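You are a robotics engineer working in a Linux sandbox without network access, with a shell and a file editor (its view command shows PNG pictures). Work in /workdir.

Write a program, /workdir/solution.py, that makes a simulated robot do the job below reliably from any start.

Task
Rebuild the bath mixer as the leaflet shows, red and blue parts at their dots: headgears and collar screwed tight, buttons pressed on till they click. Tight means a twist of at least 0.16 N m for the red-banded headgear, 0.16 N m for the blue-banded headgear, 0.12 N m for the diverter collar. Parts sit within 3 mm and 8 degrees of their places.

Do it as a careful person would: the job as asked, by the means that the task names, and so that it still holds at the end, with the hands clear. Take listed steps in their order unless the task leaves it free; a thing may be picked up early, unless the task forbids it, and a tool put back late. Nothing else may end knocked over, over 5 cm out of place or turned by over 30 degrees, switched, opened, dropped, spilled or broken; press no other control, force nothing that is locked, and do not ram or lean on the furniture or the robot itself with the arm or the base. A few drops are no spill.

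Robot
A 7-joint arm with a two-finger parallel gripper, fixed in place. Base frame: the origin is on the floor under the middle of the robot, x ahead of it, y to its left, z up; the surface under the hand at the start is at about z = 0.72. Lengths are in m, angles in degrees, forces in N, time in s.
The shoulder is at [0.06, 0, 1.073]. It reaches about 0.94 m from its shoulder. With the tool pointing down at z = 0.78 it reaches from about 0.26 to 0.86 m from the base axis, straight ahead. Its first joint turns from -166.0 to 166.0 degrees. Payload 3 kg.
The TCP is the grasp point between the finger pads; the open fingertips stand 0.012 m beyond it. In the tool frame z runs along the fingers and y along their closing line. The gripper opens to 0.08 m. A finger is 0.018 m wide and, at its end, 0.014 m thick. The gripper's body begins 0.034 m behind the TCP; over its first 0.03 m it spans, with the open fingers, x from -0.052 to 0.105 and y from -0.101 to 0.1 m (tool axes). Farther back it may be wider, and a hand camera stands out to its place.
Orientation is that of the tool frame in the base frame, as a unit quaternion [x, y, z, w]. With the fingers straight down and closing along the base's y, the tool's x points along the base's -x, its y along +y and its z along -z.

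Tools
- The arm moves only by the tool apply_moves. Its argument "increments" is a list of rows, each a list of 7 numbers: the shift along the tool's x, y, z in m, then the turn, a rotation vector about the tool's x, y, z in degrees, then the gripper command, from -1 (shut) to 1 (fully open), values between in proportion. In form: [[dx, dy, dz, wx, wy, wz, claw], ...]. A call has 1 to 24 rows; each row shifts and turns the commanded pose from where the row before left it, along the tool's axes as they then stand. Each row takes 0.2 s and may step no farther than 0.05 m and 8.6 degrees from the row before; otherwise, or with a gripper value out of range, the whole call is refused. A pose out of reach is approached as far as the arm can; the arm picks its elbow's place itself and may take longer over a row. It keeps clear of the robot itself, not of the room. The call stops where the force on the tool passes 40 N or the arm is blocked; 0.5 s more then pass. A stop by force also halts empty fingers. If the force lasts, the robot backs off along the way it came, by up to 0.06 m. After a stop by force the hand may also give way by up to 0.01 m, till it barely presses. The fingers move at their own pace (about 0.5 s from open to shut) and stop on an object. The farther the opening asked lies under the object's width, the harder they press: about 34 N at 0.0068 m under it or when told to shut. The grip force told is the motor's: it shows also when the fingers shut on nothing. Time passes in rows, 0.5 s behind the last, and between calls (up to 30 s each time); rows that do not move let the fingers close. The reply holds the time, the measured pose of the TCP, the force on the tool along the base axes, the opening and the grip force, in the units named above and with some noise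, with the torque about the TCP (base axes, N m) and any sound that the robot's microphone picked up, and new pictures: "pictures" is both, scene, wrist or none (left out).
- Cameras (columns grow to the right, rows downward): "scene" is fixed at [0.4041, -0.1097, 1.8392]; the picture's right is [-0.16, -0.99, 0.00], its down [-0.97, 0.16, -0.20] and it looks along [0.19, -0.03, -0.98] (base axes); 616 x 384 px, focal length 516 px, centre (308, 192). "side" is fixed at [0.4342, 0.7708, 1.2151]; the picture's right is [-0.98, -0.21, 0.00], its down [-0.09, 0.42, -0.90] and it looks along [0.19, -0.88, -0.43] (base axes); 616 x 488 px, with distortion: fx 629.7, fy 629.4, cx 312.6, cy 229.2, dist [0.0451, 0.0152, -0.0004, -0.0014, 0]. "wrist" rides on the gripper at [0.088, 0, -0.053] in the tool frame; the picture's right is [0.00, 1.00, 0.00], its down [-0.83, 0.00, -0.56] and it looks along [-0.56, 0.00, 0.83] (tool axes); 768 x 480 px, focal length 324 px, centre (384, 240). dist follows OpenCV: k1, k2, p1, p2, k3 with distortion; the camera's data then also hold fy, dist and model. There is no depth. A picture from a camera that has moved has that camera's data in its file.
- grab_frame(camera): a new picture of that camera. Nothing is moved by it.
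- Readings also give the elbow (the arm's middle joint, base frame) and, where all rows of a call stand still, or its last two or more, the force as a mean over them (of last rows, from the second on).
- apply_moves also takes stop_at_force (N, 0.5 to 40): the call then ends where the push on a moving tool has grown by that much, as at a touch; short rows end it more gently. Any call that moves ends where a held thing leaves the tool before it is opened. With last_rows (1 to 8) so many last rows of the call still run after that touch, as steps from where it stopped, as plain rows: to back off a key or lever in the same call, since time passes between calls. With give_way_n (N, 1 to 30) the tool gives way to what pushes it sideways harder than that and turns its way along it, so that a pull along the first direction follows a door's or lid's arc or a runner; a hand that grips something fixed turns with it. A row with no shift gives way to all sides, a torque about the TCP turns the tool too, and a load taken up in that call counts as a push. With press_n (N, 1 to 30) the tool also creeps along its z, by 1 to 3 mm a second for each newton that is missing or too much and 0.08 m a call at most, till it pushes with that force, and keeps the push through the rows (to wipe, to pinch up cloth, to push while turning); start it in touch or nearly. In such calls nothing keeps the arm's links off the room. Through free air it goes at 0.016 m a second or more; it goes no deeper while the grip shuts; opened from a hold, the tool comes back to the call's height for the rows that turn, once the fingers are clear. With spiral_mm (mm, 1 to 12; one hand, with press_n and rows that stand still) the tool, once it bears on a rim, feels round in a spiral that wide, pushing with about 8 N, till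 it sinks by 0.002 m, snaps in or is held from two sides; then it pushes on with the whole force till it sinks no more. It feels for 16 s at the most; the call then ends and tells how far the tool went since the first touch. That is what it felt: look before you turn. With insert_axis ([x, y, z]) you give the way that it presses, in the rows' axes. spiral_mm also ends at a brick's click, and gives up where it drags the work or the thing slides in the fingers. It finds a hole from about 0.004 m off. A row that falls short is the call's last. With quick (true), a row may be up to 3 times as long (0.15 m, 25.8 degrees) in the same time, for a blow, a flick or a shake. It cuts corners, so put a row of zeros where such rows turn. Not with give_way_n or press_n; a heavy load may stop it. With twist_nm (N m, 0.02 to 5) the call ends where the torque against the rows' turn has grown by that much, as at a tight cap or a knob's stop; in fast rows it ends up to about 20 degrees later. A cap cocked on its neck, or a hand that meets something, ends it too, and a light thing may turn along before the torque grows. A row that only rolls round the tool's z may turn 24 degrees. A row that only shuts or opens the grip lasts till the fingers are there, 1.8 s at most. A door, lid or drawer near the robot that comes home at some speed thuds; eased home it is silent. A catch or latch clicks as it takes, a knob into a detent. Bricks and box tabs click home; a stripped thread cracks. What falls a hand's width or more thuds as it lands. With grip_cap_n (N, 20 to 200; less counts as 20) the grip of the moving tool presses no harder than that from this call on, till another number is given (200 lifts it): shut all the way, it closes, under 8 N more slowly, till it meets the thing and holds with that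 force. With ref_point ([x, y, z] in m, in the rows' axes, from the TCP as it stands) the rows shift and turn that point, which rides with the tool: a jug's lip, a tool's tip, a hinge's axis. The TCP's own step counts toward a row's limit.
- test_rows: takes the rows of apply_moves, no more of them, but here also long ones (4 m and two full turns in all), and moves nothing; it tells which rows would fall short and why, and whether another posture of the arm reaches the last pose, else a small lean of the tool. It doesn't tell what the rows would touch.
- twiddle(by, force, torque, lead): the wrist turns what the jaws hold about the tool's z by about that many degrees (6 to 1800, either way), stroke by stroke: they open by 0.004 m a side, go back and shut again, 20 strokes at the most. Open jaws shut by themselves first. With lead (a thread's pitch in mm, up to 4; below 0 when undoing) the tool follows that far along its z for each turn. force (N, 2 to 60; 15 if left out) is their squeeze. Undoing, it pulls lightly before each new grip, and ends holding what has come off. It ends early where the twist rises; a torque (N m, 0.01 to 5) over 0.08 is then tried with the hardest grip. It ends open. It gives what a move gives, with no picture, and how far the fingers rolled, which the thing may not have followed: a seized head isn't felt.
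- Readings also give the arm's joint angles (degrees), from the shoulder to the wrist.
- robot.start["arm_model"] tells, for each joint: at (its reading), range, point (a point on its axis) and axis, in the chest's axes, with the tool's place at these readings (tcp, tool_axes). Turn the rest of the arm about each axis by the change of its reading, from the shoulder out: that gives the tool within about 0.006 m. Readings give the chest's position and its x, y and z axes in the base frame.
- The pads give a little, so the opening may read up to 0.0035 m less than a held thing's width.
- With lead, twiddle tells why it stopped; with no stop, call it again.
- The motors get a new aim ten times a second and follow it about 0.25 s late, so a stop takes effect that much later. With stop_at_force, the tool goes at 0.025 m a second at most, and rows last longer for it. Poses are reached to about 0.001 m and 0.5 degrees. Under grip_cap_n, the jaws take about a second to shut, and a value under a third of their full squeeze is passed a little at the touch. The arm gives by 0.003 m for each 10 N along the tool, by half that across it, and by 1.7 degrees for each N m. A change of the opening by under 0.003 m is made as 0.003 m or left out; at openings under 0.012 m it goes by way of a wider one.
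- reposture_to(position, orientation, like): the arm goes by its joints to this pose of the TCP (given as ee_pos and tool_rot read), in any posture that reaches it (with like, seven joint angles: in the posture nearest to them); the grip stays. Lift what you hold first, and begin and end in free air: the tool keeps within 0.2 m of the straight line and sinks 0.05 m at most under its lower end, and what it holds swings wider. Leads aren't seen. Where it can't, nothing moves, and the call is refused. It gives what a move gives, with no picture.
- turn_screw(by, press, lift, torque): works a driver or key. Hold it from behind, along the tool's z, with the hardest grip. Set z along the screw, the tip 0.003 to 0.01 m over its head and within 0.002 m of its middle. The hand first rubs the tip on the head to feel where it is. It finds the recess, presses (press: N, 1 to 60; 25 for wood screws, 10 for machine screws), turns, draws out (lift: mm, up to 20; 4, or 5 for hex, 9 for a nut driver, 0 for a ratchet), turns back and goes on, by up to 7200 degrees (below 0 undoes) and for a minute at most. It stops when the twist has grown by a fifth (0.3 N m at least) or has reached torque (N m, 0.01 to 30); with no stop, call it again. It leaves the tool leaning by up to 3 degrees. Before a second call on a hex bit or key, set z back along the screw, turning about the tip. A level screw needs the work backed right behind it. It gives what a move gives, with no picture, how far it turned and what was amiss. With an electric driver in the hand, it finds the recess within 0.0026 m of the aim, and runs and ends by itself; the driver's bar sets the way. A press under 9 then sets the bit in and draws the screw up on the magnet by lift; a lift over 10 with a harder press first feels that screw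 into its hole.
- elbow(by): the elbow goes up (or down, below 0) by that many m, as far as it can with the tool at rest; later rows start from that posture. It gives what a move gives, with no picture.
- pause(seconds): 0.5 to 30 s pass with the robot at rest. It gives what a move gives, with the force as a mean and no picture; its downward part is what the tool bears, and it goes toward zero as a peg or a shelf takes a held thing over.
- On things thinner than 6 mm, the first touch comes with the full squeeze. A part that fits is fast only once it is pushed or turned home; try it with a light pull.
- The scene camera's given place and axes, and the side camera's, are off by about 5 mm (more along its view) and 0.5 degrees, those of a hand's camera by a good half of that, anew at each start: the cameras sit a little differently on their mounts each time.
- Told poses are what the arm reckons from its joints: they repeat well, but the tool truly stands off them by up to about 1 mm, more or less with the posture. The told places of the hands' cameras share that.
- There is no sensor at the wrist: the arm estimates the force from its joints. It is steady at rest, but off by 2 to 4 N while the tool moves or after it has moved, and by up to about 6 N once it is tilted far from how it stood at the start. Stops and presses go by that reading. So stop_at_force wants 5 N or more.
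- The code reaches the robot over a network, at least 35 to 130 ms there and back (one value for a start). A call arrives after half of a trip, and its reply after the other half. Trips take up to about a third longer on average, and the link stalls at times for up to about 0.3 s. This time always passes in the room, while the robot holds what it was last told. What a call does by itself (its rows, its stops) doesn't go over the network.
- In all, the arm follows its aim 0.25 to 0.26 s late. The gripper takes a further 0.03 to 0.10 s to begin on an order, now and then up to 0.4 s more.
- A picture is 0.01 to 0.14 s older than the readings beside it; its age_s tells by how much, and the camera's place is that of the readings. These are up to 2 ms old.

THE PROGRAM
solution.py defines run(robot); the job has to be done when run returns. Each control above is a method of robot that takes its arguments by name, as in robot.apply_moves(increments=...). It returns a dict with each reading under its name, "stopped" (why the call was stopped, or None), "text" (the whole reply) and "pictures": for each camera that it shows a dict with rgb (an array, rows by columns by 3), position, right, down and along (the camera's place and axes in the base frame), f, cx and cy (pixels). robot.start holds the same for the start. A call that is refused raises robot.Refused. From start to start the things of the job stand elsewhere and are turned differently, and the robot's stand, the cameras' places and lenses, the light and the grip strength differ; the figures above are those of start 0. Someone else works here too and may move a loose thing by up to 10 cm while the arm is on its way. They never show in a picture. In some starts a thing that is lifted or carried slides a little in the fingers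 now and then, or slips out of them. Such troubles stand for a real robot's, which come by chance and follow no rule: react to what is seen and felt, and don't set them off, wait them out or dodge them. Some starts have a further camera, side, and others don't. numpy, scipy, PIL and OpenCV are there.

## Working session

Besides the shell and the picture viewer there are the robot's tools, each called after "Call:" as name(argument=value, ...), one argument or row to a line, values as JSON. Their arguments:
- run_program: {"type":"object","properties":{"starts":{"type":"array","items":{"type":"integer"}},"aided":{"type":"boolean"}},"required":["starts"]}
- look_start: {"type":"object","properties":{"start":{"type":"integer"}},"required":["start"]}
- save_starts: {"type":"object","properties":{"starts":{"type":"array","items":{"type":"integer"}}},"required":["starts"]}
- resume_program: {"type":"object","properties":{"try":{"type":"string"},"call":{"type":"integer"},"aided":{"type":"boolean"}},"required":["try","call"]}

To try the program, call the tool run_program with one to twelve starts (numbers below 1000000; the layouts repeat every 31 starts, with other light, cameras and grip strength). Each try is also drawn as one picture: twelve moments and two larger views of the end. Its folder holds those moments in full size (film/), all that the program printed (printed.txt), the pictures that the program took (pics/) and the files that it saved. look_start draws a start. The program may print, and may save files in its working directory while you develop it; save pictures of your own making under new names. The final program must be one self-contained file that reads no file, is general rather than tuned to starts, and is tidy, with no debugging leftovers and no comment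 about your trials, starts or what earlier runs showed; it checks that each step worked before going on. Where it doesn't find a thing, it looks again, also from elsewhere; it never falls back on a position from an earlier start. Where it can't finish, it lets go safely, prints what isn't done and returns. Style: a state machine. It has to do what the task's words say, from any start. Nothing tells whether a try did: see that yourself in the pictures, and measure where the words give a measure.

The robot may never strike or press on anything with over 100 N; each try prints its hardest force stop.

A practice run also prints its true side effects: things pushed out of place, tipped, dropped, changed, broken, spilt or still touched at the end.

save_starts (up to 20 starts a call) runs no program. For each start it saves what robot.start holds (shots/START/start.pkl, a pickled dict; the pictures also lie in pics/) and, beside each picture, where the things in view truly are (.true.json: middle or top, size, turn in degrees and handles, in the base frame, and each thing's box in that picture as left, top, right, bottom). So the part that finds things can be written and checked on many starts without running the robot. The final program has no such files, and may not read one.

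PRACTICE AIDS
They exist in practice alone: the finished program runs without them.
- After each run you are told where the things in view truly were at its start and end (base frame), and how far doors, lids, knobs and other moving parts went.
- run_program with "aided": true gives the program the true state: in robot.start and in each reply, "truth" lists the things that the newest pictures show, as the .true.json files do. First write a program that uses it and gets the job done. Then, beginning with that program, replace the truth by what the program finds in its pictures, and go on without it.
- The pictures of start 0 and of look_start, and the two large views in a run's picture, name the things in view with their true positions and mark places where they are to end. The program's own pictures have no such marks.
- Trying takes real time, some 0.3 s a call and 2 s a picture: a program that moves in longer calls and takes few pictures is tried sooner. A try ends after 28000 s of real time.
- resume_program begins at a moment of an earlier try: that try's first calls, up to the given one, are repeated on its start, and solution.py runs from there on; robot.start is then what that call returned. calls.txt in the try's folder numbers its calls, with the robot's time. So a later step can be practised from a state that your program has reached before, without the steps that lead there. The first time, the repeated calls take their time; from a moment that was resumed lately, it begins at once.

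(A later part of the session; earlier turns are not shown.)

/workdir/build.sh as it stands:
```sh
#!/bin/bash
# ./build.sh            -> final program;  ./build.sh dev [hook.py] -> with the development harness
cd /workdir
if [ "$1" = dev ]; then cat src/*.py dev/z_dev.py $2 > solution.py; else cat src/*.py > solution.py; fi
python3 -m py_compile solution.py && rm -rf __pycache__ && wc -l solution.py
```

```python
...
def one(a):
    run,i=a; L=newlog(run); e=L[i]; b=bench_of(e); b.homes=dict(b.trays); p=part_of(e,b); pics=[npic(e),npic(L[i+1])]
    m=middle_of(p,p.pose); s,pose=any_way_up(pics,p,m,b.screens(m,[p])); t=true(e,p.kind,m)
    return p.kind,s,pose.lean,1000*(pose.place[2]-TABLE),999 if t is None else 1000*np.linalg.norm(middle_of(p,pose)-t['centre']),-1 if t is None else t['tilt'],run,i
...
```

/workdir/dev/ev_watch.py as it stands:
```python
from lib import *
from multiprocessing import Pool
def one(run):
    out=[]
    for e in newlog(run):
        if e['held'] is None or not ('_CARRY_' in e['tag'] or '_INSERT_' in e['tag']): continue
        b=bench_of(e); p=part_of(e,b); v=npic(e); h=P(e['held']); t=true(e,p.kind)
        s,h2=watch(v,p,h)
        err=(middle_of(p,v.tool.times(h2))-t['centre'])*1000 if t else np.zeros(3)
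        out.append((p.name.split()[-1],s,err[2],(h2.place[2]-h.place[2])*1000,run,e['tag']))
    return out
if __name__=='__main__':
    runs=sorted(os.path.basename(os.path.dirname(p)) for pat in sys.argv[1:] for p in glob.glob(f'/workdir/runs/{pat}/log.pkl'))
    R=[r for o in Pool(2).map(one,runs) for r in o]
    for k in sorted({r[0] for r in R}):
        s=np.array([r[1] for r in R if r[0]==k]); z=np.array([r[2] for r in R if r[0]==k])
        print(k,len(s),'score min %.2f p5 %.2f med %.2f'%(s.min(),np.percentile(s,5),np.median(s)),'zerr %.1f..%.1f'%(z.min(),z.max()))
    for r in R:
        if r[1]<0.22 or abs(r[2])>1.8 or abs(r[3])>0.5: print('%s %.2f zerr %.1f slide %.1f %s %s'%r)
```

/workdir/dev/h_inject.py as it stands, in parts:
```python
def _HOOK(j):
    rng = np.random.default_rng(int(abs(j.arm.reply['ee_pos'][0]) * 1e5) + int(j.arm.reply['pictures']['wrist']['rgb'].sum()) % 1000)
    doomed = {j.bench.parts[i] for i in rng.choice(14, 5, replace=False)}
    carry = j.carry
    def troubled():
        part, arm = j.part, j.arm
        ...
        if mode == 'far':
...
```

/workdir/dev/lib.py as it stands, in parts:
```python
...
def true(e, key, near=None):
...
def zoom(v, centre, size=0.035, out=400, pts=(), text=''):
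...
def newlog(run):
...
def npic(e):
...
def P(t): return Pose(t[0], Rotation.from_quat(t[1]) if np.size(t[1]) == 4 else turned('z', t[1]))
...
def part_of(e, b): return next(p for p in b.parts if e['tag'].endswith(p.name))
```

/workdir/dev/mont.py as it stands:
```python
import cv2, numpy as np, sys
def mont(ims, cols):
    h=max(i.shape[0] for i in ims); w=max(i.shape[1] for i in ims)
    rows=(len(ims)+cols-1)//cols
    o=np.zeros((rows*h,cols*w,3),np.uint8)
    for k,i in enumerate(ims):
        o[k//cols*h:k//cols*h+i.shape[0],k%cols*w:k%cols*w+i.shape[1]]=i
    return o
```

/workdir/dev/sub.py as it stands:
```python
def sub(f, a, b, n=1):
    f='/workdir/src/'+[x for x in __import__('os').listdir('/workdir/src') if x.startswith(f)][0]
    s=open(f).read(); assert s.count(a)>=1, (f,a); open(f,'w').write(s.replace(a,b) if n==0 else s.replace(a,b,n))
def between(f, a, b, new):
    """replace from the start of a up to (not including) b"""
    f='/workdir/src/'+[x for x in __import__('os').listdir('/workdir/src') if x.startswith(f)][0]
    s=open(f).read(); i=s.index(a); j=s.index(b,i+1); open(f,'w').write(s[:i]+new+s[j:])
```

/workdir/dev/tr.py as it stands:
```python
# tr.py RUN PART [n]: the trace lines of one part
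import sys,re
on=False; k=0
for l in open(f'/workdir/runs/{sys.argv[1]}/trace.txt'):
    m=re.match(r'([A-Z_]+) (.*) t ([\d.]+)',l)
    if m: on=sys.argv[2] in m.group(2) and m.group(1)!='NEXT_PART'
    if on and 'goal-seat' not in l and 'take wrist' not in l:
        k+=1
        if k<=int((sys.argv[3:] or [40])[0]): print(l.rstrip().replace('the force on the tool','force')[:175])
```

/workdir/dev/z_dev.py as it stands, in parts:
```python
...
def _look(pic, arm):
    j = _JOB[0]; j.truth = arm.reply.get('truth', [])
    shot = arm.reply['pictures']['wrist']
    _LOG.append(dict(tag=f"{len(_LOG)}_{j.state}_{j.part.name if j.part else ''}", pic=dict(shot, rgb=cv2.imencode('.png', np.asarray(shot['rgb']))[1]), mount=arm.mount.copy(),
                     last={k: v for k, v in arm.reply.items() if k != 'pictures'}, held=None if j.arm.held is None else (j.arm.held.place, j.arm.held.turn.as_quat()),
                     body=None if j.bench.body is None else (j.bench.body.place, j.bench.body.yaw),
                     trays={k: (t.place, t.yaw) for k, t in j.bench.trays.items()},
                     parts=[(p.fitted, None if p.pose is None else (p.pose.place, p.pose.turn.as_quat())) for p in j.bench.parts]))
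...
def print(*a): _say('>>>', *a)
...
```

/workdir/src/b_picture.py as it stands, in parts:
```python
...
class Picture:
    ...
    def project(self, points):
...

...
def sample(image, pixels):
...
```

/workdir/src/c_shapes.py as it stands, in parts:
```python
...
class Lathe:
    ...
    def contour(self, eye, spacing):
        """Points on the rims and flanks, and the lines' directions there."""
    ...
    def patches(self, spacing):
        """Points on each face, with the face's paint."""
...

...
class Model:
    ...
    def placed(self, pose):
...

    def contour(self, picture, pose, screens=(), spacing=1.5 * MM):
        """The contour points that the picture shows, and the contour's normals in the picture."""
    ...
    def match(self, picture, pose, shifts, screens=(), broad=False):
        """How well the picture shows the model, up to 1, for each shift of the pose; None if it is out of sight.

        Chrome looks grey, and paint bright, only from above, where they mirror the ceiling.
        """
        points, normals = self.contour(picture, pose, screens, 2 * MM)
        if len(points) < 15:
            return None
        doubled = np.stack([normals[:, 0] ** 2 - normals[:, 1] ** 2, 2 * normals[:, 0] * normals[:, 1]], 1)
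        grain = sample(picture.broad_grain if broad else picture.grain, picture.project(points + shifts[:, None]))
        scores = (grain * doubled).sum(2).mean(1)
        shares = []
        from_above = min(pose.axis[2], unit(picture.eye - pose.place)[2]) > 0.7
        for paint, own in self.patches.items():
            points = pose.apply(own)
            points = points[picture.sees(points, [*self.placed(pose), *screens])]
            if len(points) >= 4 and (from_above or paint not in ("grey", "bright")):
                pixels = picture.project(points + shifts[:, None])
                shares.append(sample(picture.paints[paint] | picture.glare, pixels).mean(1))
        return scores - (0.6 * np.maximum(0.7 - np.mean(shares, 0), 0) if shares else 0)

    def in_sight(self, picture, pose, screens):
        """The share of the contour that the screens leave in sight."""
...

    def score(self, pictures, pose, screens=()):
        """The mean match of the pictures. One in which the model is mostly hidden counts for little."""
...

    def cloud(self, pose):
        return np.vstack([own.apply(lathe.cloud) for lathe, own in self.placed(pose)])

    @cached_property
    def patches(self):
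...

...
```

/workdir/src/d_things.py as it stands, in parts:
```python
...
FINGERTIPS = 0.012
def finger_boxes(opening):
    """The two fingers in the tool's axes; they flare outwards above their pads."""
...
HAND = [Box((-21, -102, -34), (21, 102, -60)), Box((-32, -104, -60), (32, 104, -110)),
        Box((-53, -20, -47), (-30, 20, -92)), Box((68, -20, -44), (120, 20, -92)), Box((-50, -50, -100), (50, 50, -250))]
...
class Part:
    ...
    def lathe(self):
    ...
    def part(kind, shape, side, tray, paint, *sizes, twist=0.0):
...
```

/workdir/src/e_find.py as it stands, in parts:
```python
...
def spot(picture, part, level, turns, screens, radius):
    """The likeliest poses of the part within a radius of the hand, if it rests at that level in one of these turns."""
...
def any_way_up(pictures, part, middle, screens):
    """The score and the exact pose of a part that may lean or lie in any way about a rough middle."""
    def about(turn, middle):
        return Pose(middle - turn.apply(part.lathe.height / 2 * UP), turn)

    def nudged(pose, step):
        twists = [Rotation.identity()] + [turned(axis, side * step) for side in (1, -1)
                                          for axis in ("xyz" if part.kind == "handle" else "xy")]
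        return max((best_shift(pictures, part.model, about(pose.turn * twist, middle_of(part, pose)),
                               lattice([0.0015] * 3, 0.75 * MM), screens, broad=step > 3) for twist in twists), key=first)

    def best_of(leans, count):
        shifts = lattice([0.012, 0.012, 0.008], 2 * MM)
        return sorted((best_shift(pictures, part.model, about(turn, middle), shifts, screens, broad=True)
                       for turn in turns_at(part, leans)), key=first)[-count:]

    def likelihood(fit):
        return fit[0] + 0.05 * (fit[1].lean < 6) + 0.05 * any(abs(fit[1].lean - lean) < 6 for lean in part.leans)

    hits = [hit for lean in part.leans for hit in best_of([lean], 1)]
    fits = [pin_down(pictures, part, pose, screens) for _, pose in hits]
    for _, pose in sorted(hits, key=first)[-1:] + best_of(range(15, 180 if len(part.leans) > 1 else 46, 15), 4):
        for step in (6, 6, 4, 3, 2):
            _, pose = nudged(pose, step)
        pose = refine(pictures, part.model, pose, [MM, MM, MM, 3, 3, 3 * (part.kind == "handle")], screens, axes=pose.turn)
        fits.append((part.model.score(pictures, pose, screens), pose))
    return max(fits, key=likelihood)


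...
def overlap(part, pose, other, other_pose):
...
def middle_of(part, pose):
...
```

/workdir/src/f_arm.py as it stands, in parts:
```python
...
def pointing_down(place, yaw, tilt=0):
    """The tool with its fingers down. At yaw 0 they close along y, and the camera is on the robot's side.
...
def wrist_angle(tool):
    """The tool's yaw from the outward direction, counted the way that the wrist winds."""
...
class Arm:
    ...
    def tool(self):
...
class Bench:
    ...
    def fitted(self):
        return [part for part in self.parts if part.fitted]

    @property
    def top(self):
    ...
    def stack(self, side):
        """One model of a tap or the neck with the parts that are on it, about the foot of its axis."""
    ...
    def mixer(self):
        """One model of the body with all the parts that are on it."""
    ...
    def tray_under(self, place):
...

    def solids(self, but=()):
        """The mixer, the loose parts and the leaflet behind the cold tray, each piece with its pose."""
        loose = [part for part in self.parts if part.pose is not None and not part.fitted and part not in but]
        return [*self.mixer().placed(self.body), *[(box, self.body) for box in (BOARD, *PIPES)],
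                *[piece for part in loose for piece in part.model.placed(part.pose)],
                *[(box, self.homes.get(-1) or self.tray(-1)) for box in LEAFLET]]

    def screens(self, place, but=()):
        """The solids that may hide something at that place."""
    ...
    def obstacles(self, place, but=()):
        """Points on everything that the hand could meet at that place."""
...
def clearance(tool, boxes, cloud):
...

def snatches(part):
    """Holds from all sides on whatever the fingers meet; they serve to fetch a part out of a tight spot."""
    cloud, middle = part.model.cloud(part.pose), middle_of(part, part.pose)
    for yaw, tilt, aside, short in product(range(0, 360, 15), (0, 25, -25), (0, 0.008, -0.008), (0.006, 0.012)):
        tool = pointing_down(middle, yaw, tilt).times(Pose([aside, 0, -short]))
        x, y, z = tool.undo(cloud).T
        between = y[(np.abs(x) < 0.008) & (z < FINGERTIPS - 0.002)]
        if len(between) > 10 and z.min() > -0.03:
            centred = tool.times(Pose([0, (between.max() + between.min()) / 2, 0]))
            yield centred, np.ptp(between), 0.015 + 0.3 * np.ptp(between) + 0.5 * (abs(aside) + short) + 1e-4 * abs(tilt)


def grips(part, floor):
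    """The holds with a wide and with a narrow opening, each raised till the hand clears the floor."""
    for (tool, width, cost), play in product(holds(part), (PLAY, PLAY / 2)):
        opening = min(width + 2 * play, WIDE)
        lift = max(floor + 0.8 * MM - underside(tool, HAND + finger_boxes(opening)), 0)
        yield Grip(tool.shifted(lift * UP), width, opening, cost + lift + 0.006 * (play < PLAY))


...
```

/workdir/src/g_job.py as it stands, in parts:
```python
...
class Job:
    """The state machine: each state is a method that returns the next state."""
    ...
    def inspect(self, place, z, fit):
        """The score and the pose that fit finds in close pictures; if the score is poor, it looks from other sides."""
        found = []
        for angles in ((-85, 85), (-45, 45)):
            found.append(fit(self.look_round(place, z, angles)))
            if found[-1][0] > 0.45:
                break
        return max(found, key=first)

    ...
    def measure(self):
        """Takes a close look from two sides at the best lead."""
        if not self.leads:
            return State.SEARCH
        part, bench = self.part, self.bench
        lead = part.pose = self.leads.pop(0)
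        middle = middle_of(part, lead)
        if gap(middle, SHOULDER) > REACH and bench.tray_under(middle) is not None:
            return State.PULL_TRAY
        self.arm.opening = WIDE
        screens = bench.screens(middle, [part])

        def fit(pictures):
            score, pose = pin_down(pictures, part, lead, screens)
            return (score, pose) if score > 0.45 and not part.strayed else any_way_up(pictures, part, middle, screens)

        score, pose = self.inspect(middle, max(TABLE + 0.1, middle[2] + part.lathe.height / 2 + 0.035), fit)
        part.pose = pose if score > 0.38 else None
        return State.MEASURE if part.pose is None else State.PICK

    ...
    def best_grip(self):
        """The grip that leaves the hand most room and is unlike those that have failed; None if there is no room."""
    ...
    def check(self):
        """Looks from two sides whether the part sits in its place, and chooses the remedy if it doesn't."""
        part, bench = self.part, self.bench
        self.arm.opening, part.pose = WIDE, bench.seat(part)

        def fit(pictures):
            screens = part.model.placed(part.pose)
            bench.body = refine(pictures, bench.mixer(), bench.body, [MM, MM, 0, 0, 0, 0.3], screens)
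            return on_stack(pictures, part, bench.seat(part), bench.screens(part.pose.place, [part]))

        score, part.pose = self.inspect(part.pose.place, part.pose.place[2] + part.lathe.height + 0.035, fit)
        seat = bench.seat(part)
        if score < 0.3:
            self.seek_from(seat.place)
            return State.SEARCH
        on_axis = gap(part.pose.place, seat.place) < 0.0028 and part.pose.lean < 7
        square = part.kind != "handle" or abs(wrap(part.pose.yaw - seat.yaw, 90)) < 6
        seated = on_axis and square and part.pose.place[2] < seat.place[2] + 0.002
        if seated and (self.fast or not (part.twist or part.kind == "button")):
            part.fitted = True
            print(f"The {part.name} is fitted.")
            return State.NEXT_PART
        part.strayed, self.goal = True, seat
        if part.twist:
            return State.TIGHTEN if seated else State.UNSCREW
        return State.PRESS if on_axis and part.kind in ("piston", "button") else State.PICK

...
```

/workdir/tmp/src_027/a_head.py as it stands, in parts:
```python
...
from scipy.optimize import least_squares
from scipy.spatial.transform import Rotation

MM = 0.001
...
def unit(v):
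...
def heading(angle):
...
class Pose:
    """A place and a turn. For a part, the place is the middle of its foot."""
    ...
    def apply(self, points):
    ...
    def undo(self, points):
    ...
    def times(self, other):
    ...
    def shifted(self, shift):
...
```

View /workdir/tmp/m1.png

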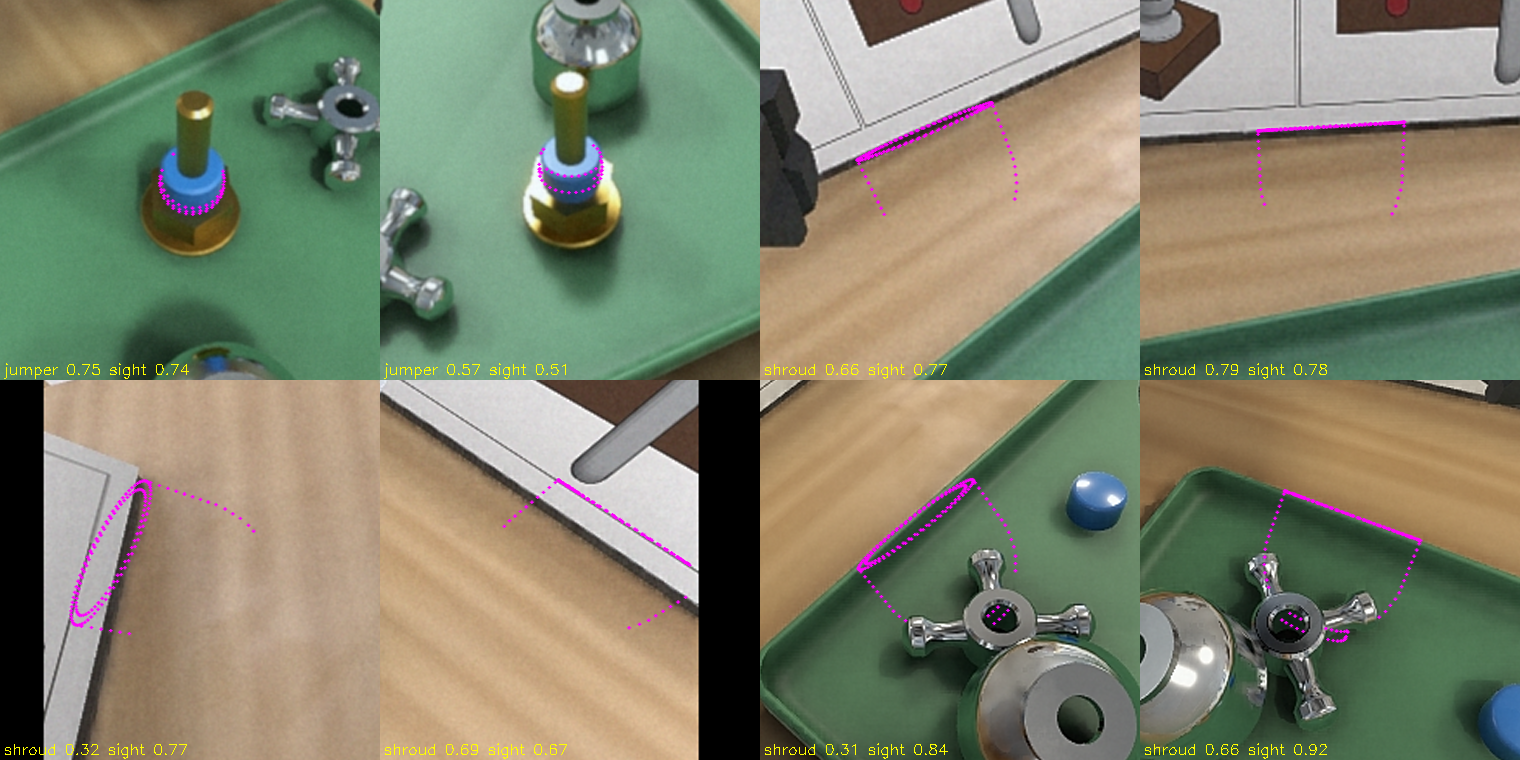

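```bash
cd /workdir && ./py - <<'EOF'
from sub import *
between('c','''        """How well the picture shows the model''','''        shares = []''','''        """How well the picture shows the model, up to 1, for each shift of the pose; None if it is out of sight.

        Lines that fall together count once, and a match that holds in one direction only counts for little.
        Chrome looks grey, and paint bright, only from above, where they mirror the ceiling.
        """
        points, normals = self.contour(picture, pose, screens, 2 * MM)
        if len(points) < 15:
            return None
        rays = unit(points - picture.eye) * np.linalg.norm(pose.place - picture.eye)
        weights = 1 / np.exp(-cdist(rays, rays, "sqeuclidean") / MM ** 2).sum(1)
        weights /= weights.sum()
        doubled = np.stack([normals[:, 0] ** 2 - normals[:, 1] ** 2, 2 * normals[:, 0] * normals[:, 1]], 1)
        grain = sample(picture.broad_grain if broad else picture.grain, picture.project(points + shifts[:, None]))
        agreement = (grain * doubled).sum(2) * weights
        scores = agreement.sum(1) - 0.6 * np.linalg.norm(agreement @ (doubled - weights @ doubled), axis=1)
''')
sub('a','from scipy.spatial.transform','from scipy.spatial.distance import cdist\nfrom scipy.spatial.transform')
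sub('f','''    def solids(self, but=()):''','''    def taken(self, part, pose):
        """Whether another loose part is known to stand there."""
        return any(overlap(part, pose, other, other.pose) for other in self.loose([part]))

    def loose(self, but=()):
        return [part for part in self.parts if part.pose is not None and not part.fitted and part not in but]

    def solids(self, but=()):''')
sub('f','''        loose = [part for part in self.parts if part.pose is not None and not part.fitted and part not in but]
        return [*self.mixer()''','''        return [*self.mixer()''')
sub('f','for part in loose for piece','for part in self.loose(but) for piece')
sub('f','''        return [part for part in self.parts
                if part.pose is not None and not part.fitted and self.tray_under(middle_of(part, part.pose)) == side]
''','''        return [part for part in self.loose() if self.tray_under(middle_of(part, part.pose)) == side]
''')
sub('g','''pose if score > 0.38 else None''','''pose if score > 0.38 and not (part.strayed and bench.taken(part, pose)) else None''')
EOF
time ./py dev/ev_ghost.py '028_*' | awk '{print $1,$2,"lean",$4,"err",$8,"tilt",$10}' | paste - - ; ./py dev/ev_all.py '022_*' '027_*' '028_*' | cut -c1-100;  ./py dev/ev_watch.py '027_*' '022_*' | head -8
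```

```text
button 0.56 lean 0 err 1 tilt 90	button 0.82 lean 177 err 999 tilt -1
collar 0.66 lean 152 err 3 tilt 151	handle 0.53 lean 57 err 1 tilt 52
handle 0.58 lean 0 err 1 tilt 180	headgear 0.57 lean 102 err 1 tilt 103
headgear 0.61 lean 104 err 0 tilt 103	headgear 0.63 lean 104 err 1 tilt 103
headgear 0.63 lean 103 err 1 tilt 103	jumper 0.14 lean 0 err 197 tilt 0
jumper 0.18 lean 103 err 171 tilt 0	jumper 0.27 lean 0 err 164 tilt 0
jumper 0.49 lean 149 err 195 tilt 0	piston -0.01 lean 43 err 568 tilt 95
piston 0.01 lean 0 err 98 tilt 95	piston 0.03 lean 0 err 514 tilt 95
piston 0.04 lean 32 err 598 tilt 95	piston 0.37 lean 95 err 4 tilt 95
ring 0.92 lean 23 err 1 tilt 24	shroud 0.12 lean 90 err 111 tilt 90
shroud 0.13 lean 180 err 356 tilt 131	shroud 0.15 lean 90 err 192 tilt 131
shroud 0.16 lean 90 err 337 tilt 131	shroud 0.17 lean 130 err 223 tilt 90
shroud 0.17 lean 147 err 287 tilt 131	shroud 0.21 lean 0 err 363 tilt 131
shroud 0.21 lean 130 err 44 tilt 19	shroud 0.22 lean 0 err 8 tilt 90
shroud 0.23 lean 130 err 368 tilt 131	shroud 0.24 lean 148 err 313 tilt 131
shroud 0.25 lean 53 err 323 tilt 131	shroud 0.36 lean 33 err 331 tilt 131
shroud 0.39 lean 26 err 338 tilt 131	shroud 0.50 lean 89 err 1 tilt 90
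shroud 0.70 lean 18 err 1 tilt 19	
CARRY button 38 min 0.43 p3 0.43 med 0.49 sight 1.00 | 027_start10:134 027_start27:143
CARRY collar 27 min 0.59 p3 0.63 med 0.72 sight 1.00 | 027_start10:26 022_start10:26
CARRY handle 41 min 0.54 p3 0.56 med 0.61 sight 1.00 | 027_start19:117 027_start28:111
CARRY headgear 48 min 0.58 p3 0.59 med 0.67 sight 1.00 | 027_start27:79 027_start28:84
CARRY jumper 54 min 0.61 p3 0.63 med 0.69 sight 1.00 | 022_start9:43 027_start27:43
CARRY piston 30 min 0.75 p3 0.76 med 0.82 sight 1.00 | 028_start17:16 028_start16:15
CARRY ring 48 min 0.54 p3 0.60 med 0.66 sight 1.00 | 027_start27:61 027_start10:62
CARRY shroud 48 min 0.59 p3 0.61 med 0.65 sight 1.00 | 027_start10:98 027_start27:88
CHECK button 76 min 0.62 p3 0.64 med 0.74 sight 0.53 | 027_start27:132 027_start10:128
CHECK collar 54 min 0.33 p3 0.42 med 0.54 sight 0.86 | 027_start15:28 028_start17:29
CHECK handle 76 min 0.38 p3 0.40 med 0.48 sight 0.48 | 022_start22:118 028_start2:154
CHECK headgear 96 min 0.61 p3 0.66 med 0.78 sight 0.53 | 027_start10:83 027_start27:82
CHECK jumper 108 min 0.38 p3 0.41 med 0.59 sight 0.55 | 022_start22:45 027_start10:47
CHECK piston 56 min 0.52 p3 0.54 med 0.63 sight 0.56 | 027_start15:19 028_start1:17
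CHECK ring 96 min 0.65 p3 0.71 med 0.80 sight 0.63 | 027_start27:64 027_start23:64
CHECK shroud 94 min 0.48 p3 0.52 med 0.67 sight 0.47 | 022_start22:100 027_start8:99
MEASURE button 84 min 0.62 p3 0.74 med 0.87 sight 0.56 | 027_start10:131 027_start5:132
MEASURE collar 56 min 0.56 p3 0.58 med 0.65 sight 1.00 | 027_start27:22 027_start27:21
MEASURE handle 144 min 0.49 p3 0.52 med 0.59 sight 1.00 | 027_start27:112 027_start23:113
MEASURE headgear 100 min 0.76 p3 0.76 med 0.84 sight 1.00 | 027_start28:75 027_start28:67
MEASURE jumper 112 min 0.58 p3 0.63 med 0.78 sight 1.00 | 022_start10:40 027_start10:40
MEASURE piston 68 min 0.69 p3 0.71 med 0.78 sight 1.00 | 027_start27:12 028_start16:12
MEASURE ring 96 min 0.91 p3 0.92 med 0.94 sight 1.00 | 027_start27:58 027_start30:57
MEASURE shroud 98 min 0.31 p3 0.41 med 0.64 sight 1.00 | 027_start15:94 027_start23:95
PICK button 41 min 0.35 p3 0.38 med 0.66 sight 1.00 | 027_start27:137 022_start11:132
PICK collar 28 min 0.56 p3 0.58 med 0.66 sight 0.91 | 027_start27:23 027_start10:24
PICK handle 72 min 0.40 p3 0.42 med 0.47 sight 1.00 | 027_start10:105 022_start8:108
PICK headgear 52 min 0.58 p3 0.61 med 0.69 sight 1.00 | 028_start0:75 028_start12:86
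PICK jumper 56 min 0.57 p3 0.61 med 0.71 sight 1.00 | 027_start27:32 027_start27:41
PICK piston 35 min 0.51 p3 0.54 med 0.64 sight 0.79 | 022_start14:19 027_start27:13
PICK ring 49 min 0.74 p3 0.76 med 0.81 sight 1.00 | 027_start27:59 027_start30:50
PICK shroud 50 min 0.31 p3 0.50 med 0.56 sight 1.00 | 022_start5:96 027_start5:96
glare share max 0.21 mean 0.030
button 72 score min 0.32 p5 0.36 med 0.50 zerr -1.8..0.6
collar 44 score min 0.36 p5 0.52 med 0.61 zerr -1.0..0.9
handle 72 score min 0.18 p5 0.40 med 0.51 zerr -1.7..0.8
headgear 84 score min 0.29 p5 0.43 med 0.60 zerr -0.8..3.4
jumper 88 score min 0.22 p5 0.30 med 0.54 zerr -1.0..0.9
piston 48 score min 0.34 p5 0.40 med 0.51 zerr -1.2..0.9
ring 84 score min 0.46 p5 0.52 med 0.62 zerr -2.1..0.8
shroud 84 score min 0.36 p5 0.50 med 0.58 zerr -1.3..1.2
real	2m14.789s
user	4m18.208s
sys	0m2.248s
```

```bash
cd /workdir && sed -i "s/trays={k: (t.place, t.yaw) for k, t in j.bench.trays.items()},/trays={k: (t.place, t.yaw) for k, t in j.bench.trays.items()}, homes={k: (t.place, t.yaw) for k, t in j.bench.homes.items()},/" dev/z_dev.py && cat >> dev/lib.py <<'EOF'
_bench_of=bench_of
def bench_of(e):
    b=_bench_of(e)
    if 'homes' in e: b.homes={k: P(t) for k, t in e['homes'].items()}
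    elif -1 in b.trays: b.homes={-1: b.trays[-1].shifted(0.1*heading(b.trays[-1].yaw))}
    return b
EOF
sed -i 's/ b.homes=dict(b.trays);//' dev/ev_ghost.py
./py - <<'EOF'
from lib import *
ims=[]
for run,i in (('028_start2',166),('028_start4',19),('028_start0',101),('028_start0',103)):
    L=newlog(run); e=L[i]; b=bench_of(e); p=part_of(e,b); pics=[npic(e),npic(L[i+1])]
    m=middle_of(p,p.pose); scr=b.screens(m,[p]); s,pose=any_way_up(pics,p,m,scr); t=true(e,p.kind,m)
    print(p.kind,s,pose.lean,t['tilt'],(m-t['centre'])*1000)
    for v in pics:
        ims.append(zoom(v,middle_of(p,pose),0.04,out=380,pts=[(p.model.contour(v,pose,scr,spacing=.002)[0],(255,0,255))],text='%s %.2f sight %.2f'%(p.kind,p.model.score([v],pose,scr),p.model.in_sight(v,pose,scr))))
cv2.imwrite('tmp/m1.png',mont(ims,4))
EOF
```

```text
button 0.5589852259221253 0.0 90 [-2.57   -0.8113  1.8283]
piston 0.3690763905497053 95.0 95 [-1.7984 -0.7016  1.8074]
shroud 0.22116464106818104 0.0 90 [ 16.5 -19.   -1.9]
shroud 0.5045402990717616 89.48454679669337 90 [ 5.0391  5.4565 -2.9159]
```

View /workdir/tmp/m1.png

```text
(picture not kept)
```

```bash
cd /workdir && ./py - <<'EOF'
from sub import *
sub('g','''for angles in ((-85, 85), (-45, 45)):''','''for angles in ((-85, 0, 85), (-55, 25, 55)):''')
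sub('g','''Takes a close look from two sides at the best lead.''','''Takes a close look at the best lead.''')
sub('g','''Looks from two sides whether''','''Looks whether''')
sub('e','''for hit in best_of([lean], 1)]''','''for hit in best_of([lean], 3)]''')
sub('e','''sorted(hits, key=first)[-1:] + best_of''','''sorted(hits, key=first)[-2:] + best_of''')
sub('g','''pose if score > 0.38 and not''','''pose if score > 0.35 and not''')
EOF
./build.sh dev dev/h_inject.py; ./py - <<'EOF'
from lib import *
for run,key in (('028_start16','diverter collar'),('028_start12','cold handle'),('028_start4','diverter piston')):
    L=newlog(run); i=next(i for i,e in enumerate(L) if 'SEARCH_'+key in e['tag'])+1
    i=next(k for k in range(i,len(L)) if 'MEASURE' in L[k]['tag'])
    e=L[i]; b=bench_of(e); p=part_of(e,b); m=middle_of(p,p.pose); t0=time.process_time()
    s,p.pose=any_way_up([npic(e),npic(L[i+1])],p,m,b.screens(m,[p])); t1=time.process_time()
    j=Job.__new__(Job); j.part,j.bench,j.misses=p,b,[]
    g=j.best_grip(); cloud=b.obstacles(m,[p])
    print(key,round(s,2),round(p.pose.lean),'cpu %.0f %.0f'%(t1-t0,time.process_time()-t1),None if g is None else ('wrist %.0f tilt %.0f width %.0f open %.0f cost %.1f room %.1f'%(wrist_angle(g.tool),180-g.tool.lean,g.width*1e3,g.opening*1e3,g.cost*1e3,1e3*clearance(g.tool,HAND+finger_boxes(g.opening),cloud)), g.tool.undo(middle_of(p,p.pose))*1e3))
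EOF
```

```text
1708 solution.py
diverter collar 0.66 152 cpu 8 3 ('wrist -28 tilt 0 width 8 open 24 cost 23.3 room 2.4', array([  0.    , -12.0742,  12.    ]))
cold handle 0.53 57 cpu 15 4 ('wrist 101 tilt 25 width 27 open 43 cost 32.7 room 6.0', array([-8.    ,  1.7592,  6.    ]))
diverter piston 0.43 80 cpu 8 4 ('wrist 68 tilt 25 width 8 open 24 cost 29.8 room 9.0', array([-8.    , -0.9281, 12.    ]))
```

```bash
cd /workdir && ./py - <<'EOF'
from sub import *
between('f','def snatches(part):','def grips(','''def snatches(part):
    """Holds from all sides that reach past the part's widest place; they serve to fetch it out of a tight spot."""
    cloud, middle = part.model.cloud(part.pose), middle_of(part, part.pose)
    for yaw, tilt, aside, short in product(range(0, 360, 15), (0, 25, -25), (0, 0.008, -0.008), (0.003, 0.006, 0.009)):
        tool = pointing_down(middle, yaw, tilt).times(Pose([aside, 0, -short]))
        x, y, z = tool.undo(cloud).T
        between, deeper = (y[(np.abs(x) < 0.009) & (z < FINGERTIPS + depth)] for depth in (-0.002, 0.003))
        if len(between) > 50 and np.ptp(between) > np.ptp(deeper) - 0.5 * MM and z.min() > -0.03:
            centred = tool.times(Pose([0, (between.max() + between.min()) / 2, 0]))
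            yield centred, np.ptp(between), 0.015 + 0.3 * np.ptp(between) + 0.5 * (abs(aside) + short) + 1e-4 * abs(tilt)


''')
sub('c','''        return np.vstack([own.apply(lathe.cloud) for lathe, own in self.placed(pose)])
''','''        """Points that lie close together all over the model."""
        return np.vstack([own.apply(points) for lathe, own in self.placed(pose) for _, points in lathe.patches(1.5 * MM)])
''')
EOF
./build.sh dev dev/h_inject.py; ./py - <<'EOF'
from lib import *
for run,key in (('028_start16','diverter collar'),('028_start12','cold handle'),('028_start4','diverter piston')):
    L=newlog(run); i=next(i for i,e in enumerate(L) if 'SEARCH_'+key in e['tag'])+1
    i=next(k for k in range(i,len(L)) if 'MEASURE' in L[k]['tag'])
    e=L[i]; b=bench_of(e); p=part_of(e,b); m=middle_of(p,p.pose); t0=time.process_time()
    if p.kind!='piston': s,p.pose=any_way_up([npic(e),npic(L[i+1])],p,m,b.screens(m,[p]))
    t1=time.process_time()
    j=Job.__new__(Job); j.part,j.bench,j.misses=p,b,[]
    g=j.best_grip(); cloud=b.obstacles(m,[p])
    print(key,round(p.pose.lean),'cpu %.0f %.0f'%(t1-t0,time.process_time()-t1),None if g is None else ('wrist %.0f tilt %.0f width %.0f open %.0f cost %.1f room %.1f'%(wrist_angle(g.tool),180-g.tool.lean,g.width*1e3,g.opening*1e3,g.cost*1e3,1e3*clearance(g.tool,HAND+finger_boxes(g.opening),cloud)), g.tool.undo(middle_of(p,p.pose))*1e3))
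EOF
```

```text
1709 solution.py
diverter collar 152 cpu 7 5 ('wrist 19 tilt 0 width 33 open 49 cost 30.5 room 2.4', array([-8.    ,  0.3248,  3.    ]))
cold handle 57 cpu 15 3 ('wrist 86 tilt 25 width 32 open 48 cost 31.5 room 1.8', array([ 0.    , -1.5062,  9.    ]))
diverter piston 95 cpu 0 4 ('wrist 67 tilt 25 width 16 open 32 cost 25.8 room 11.3', array([-0.1882,  0.3862,  6.4036]))
```

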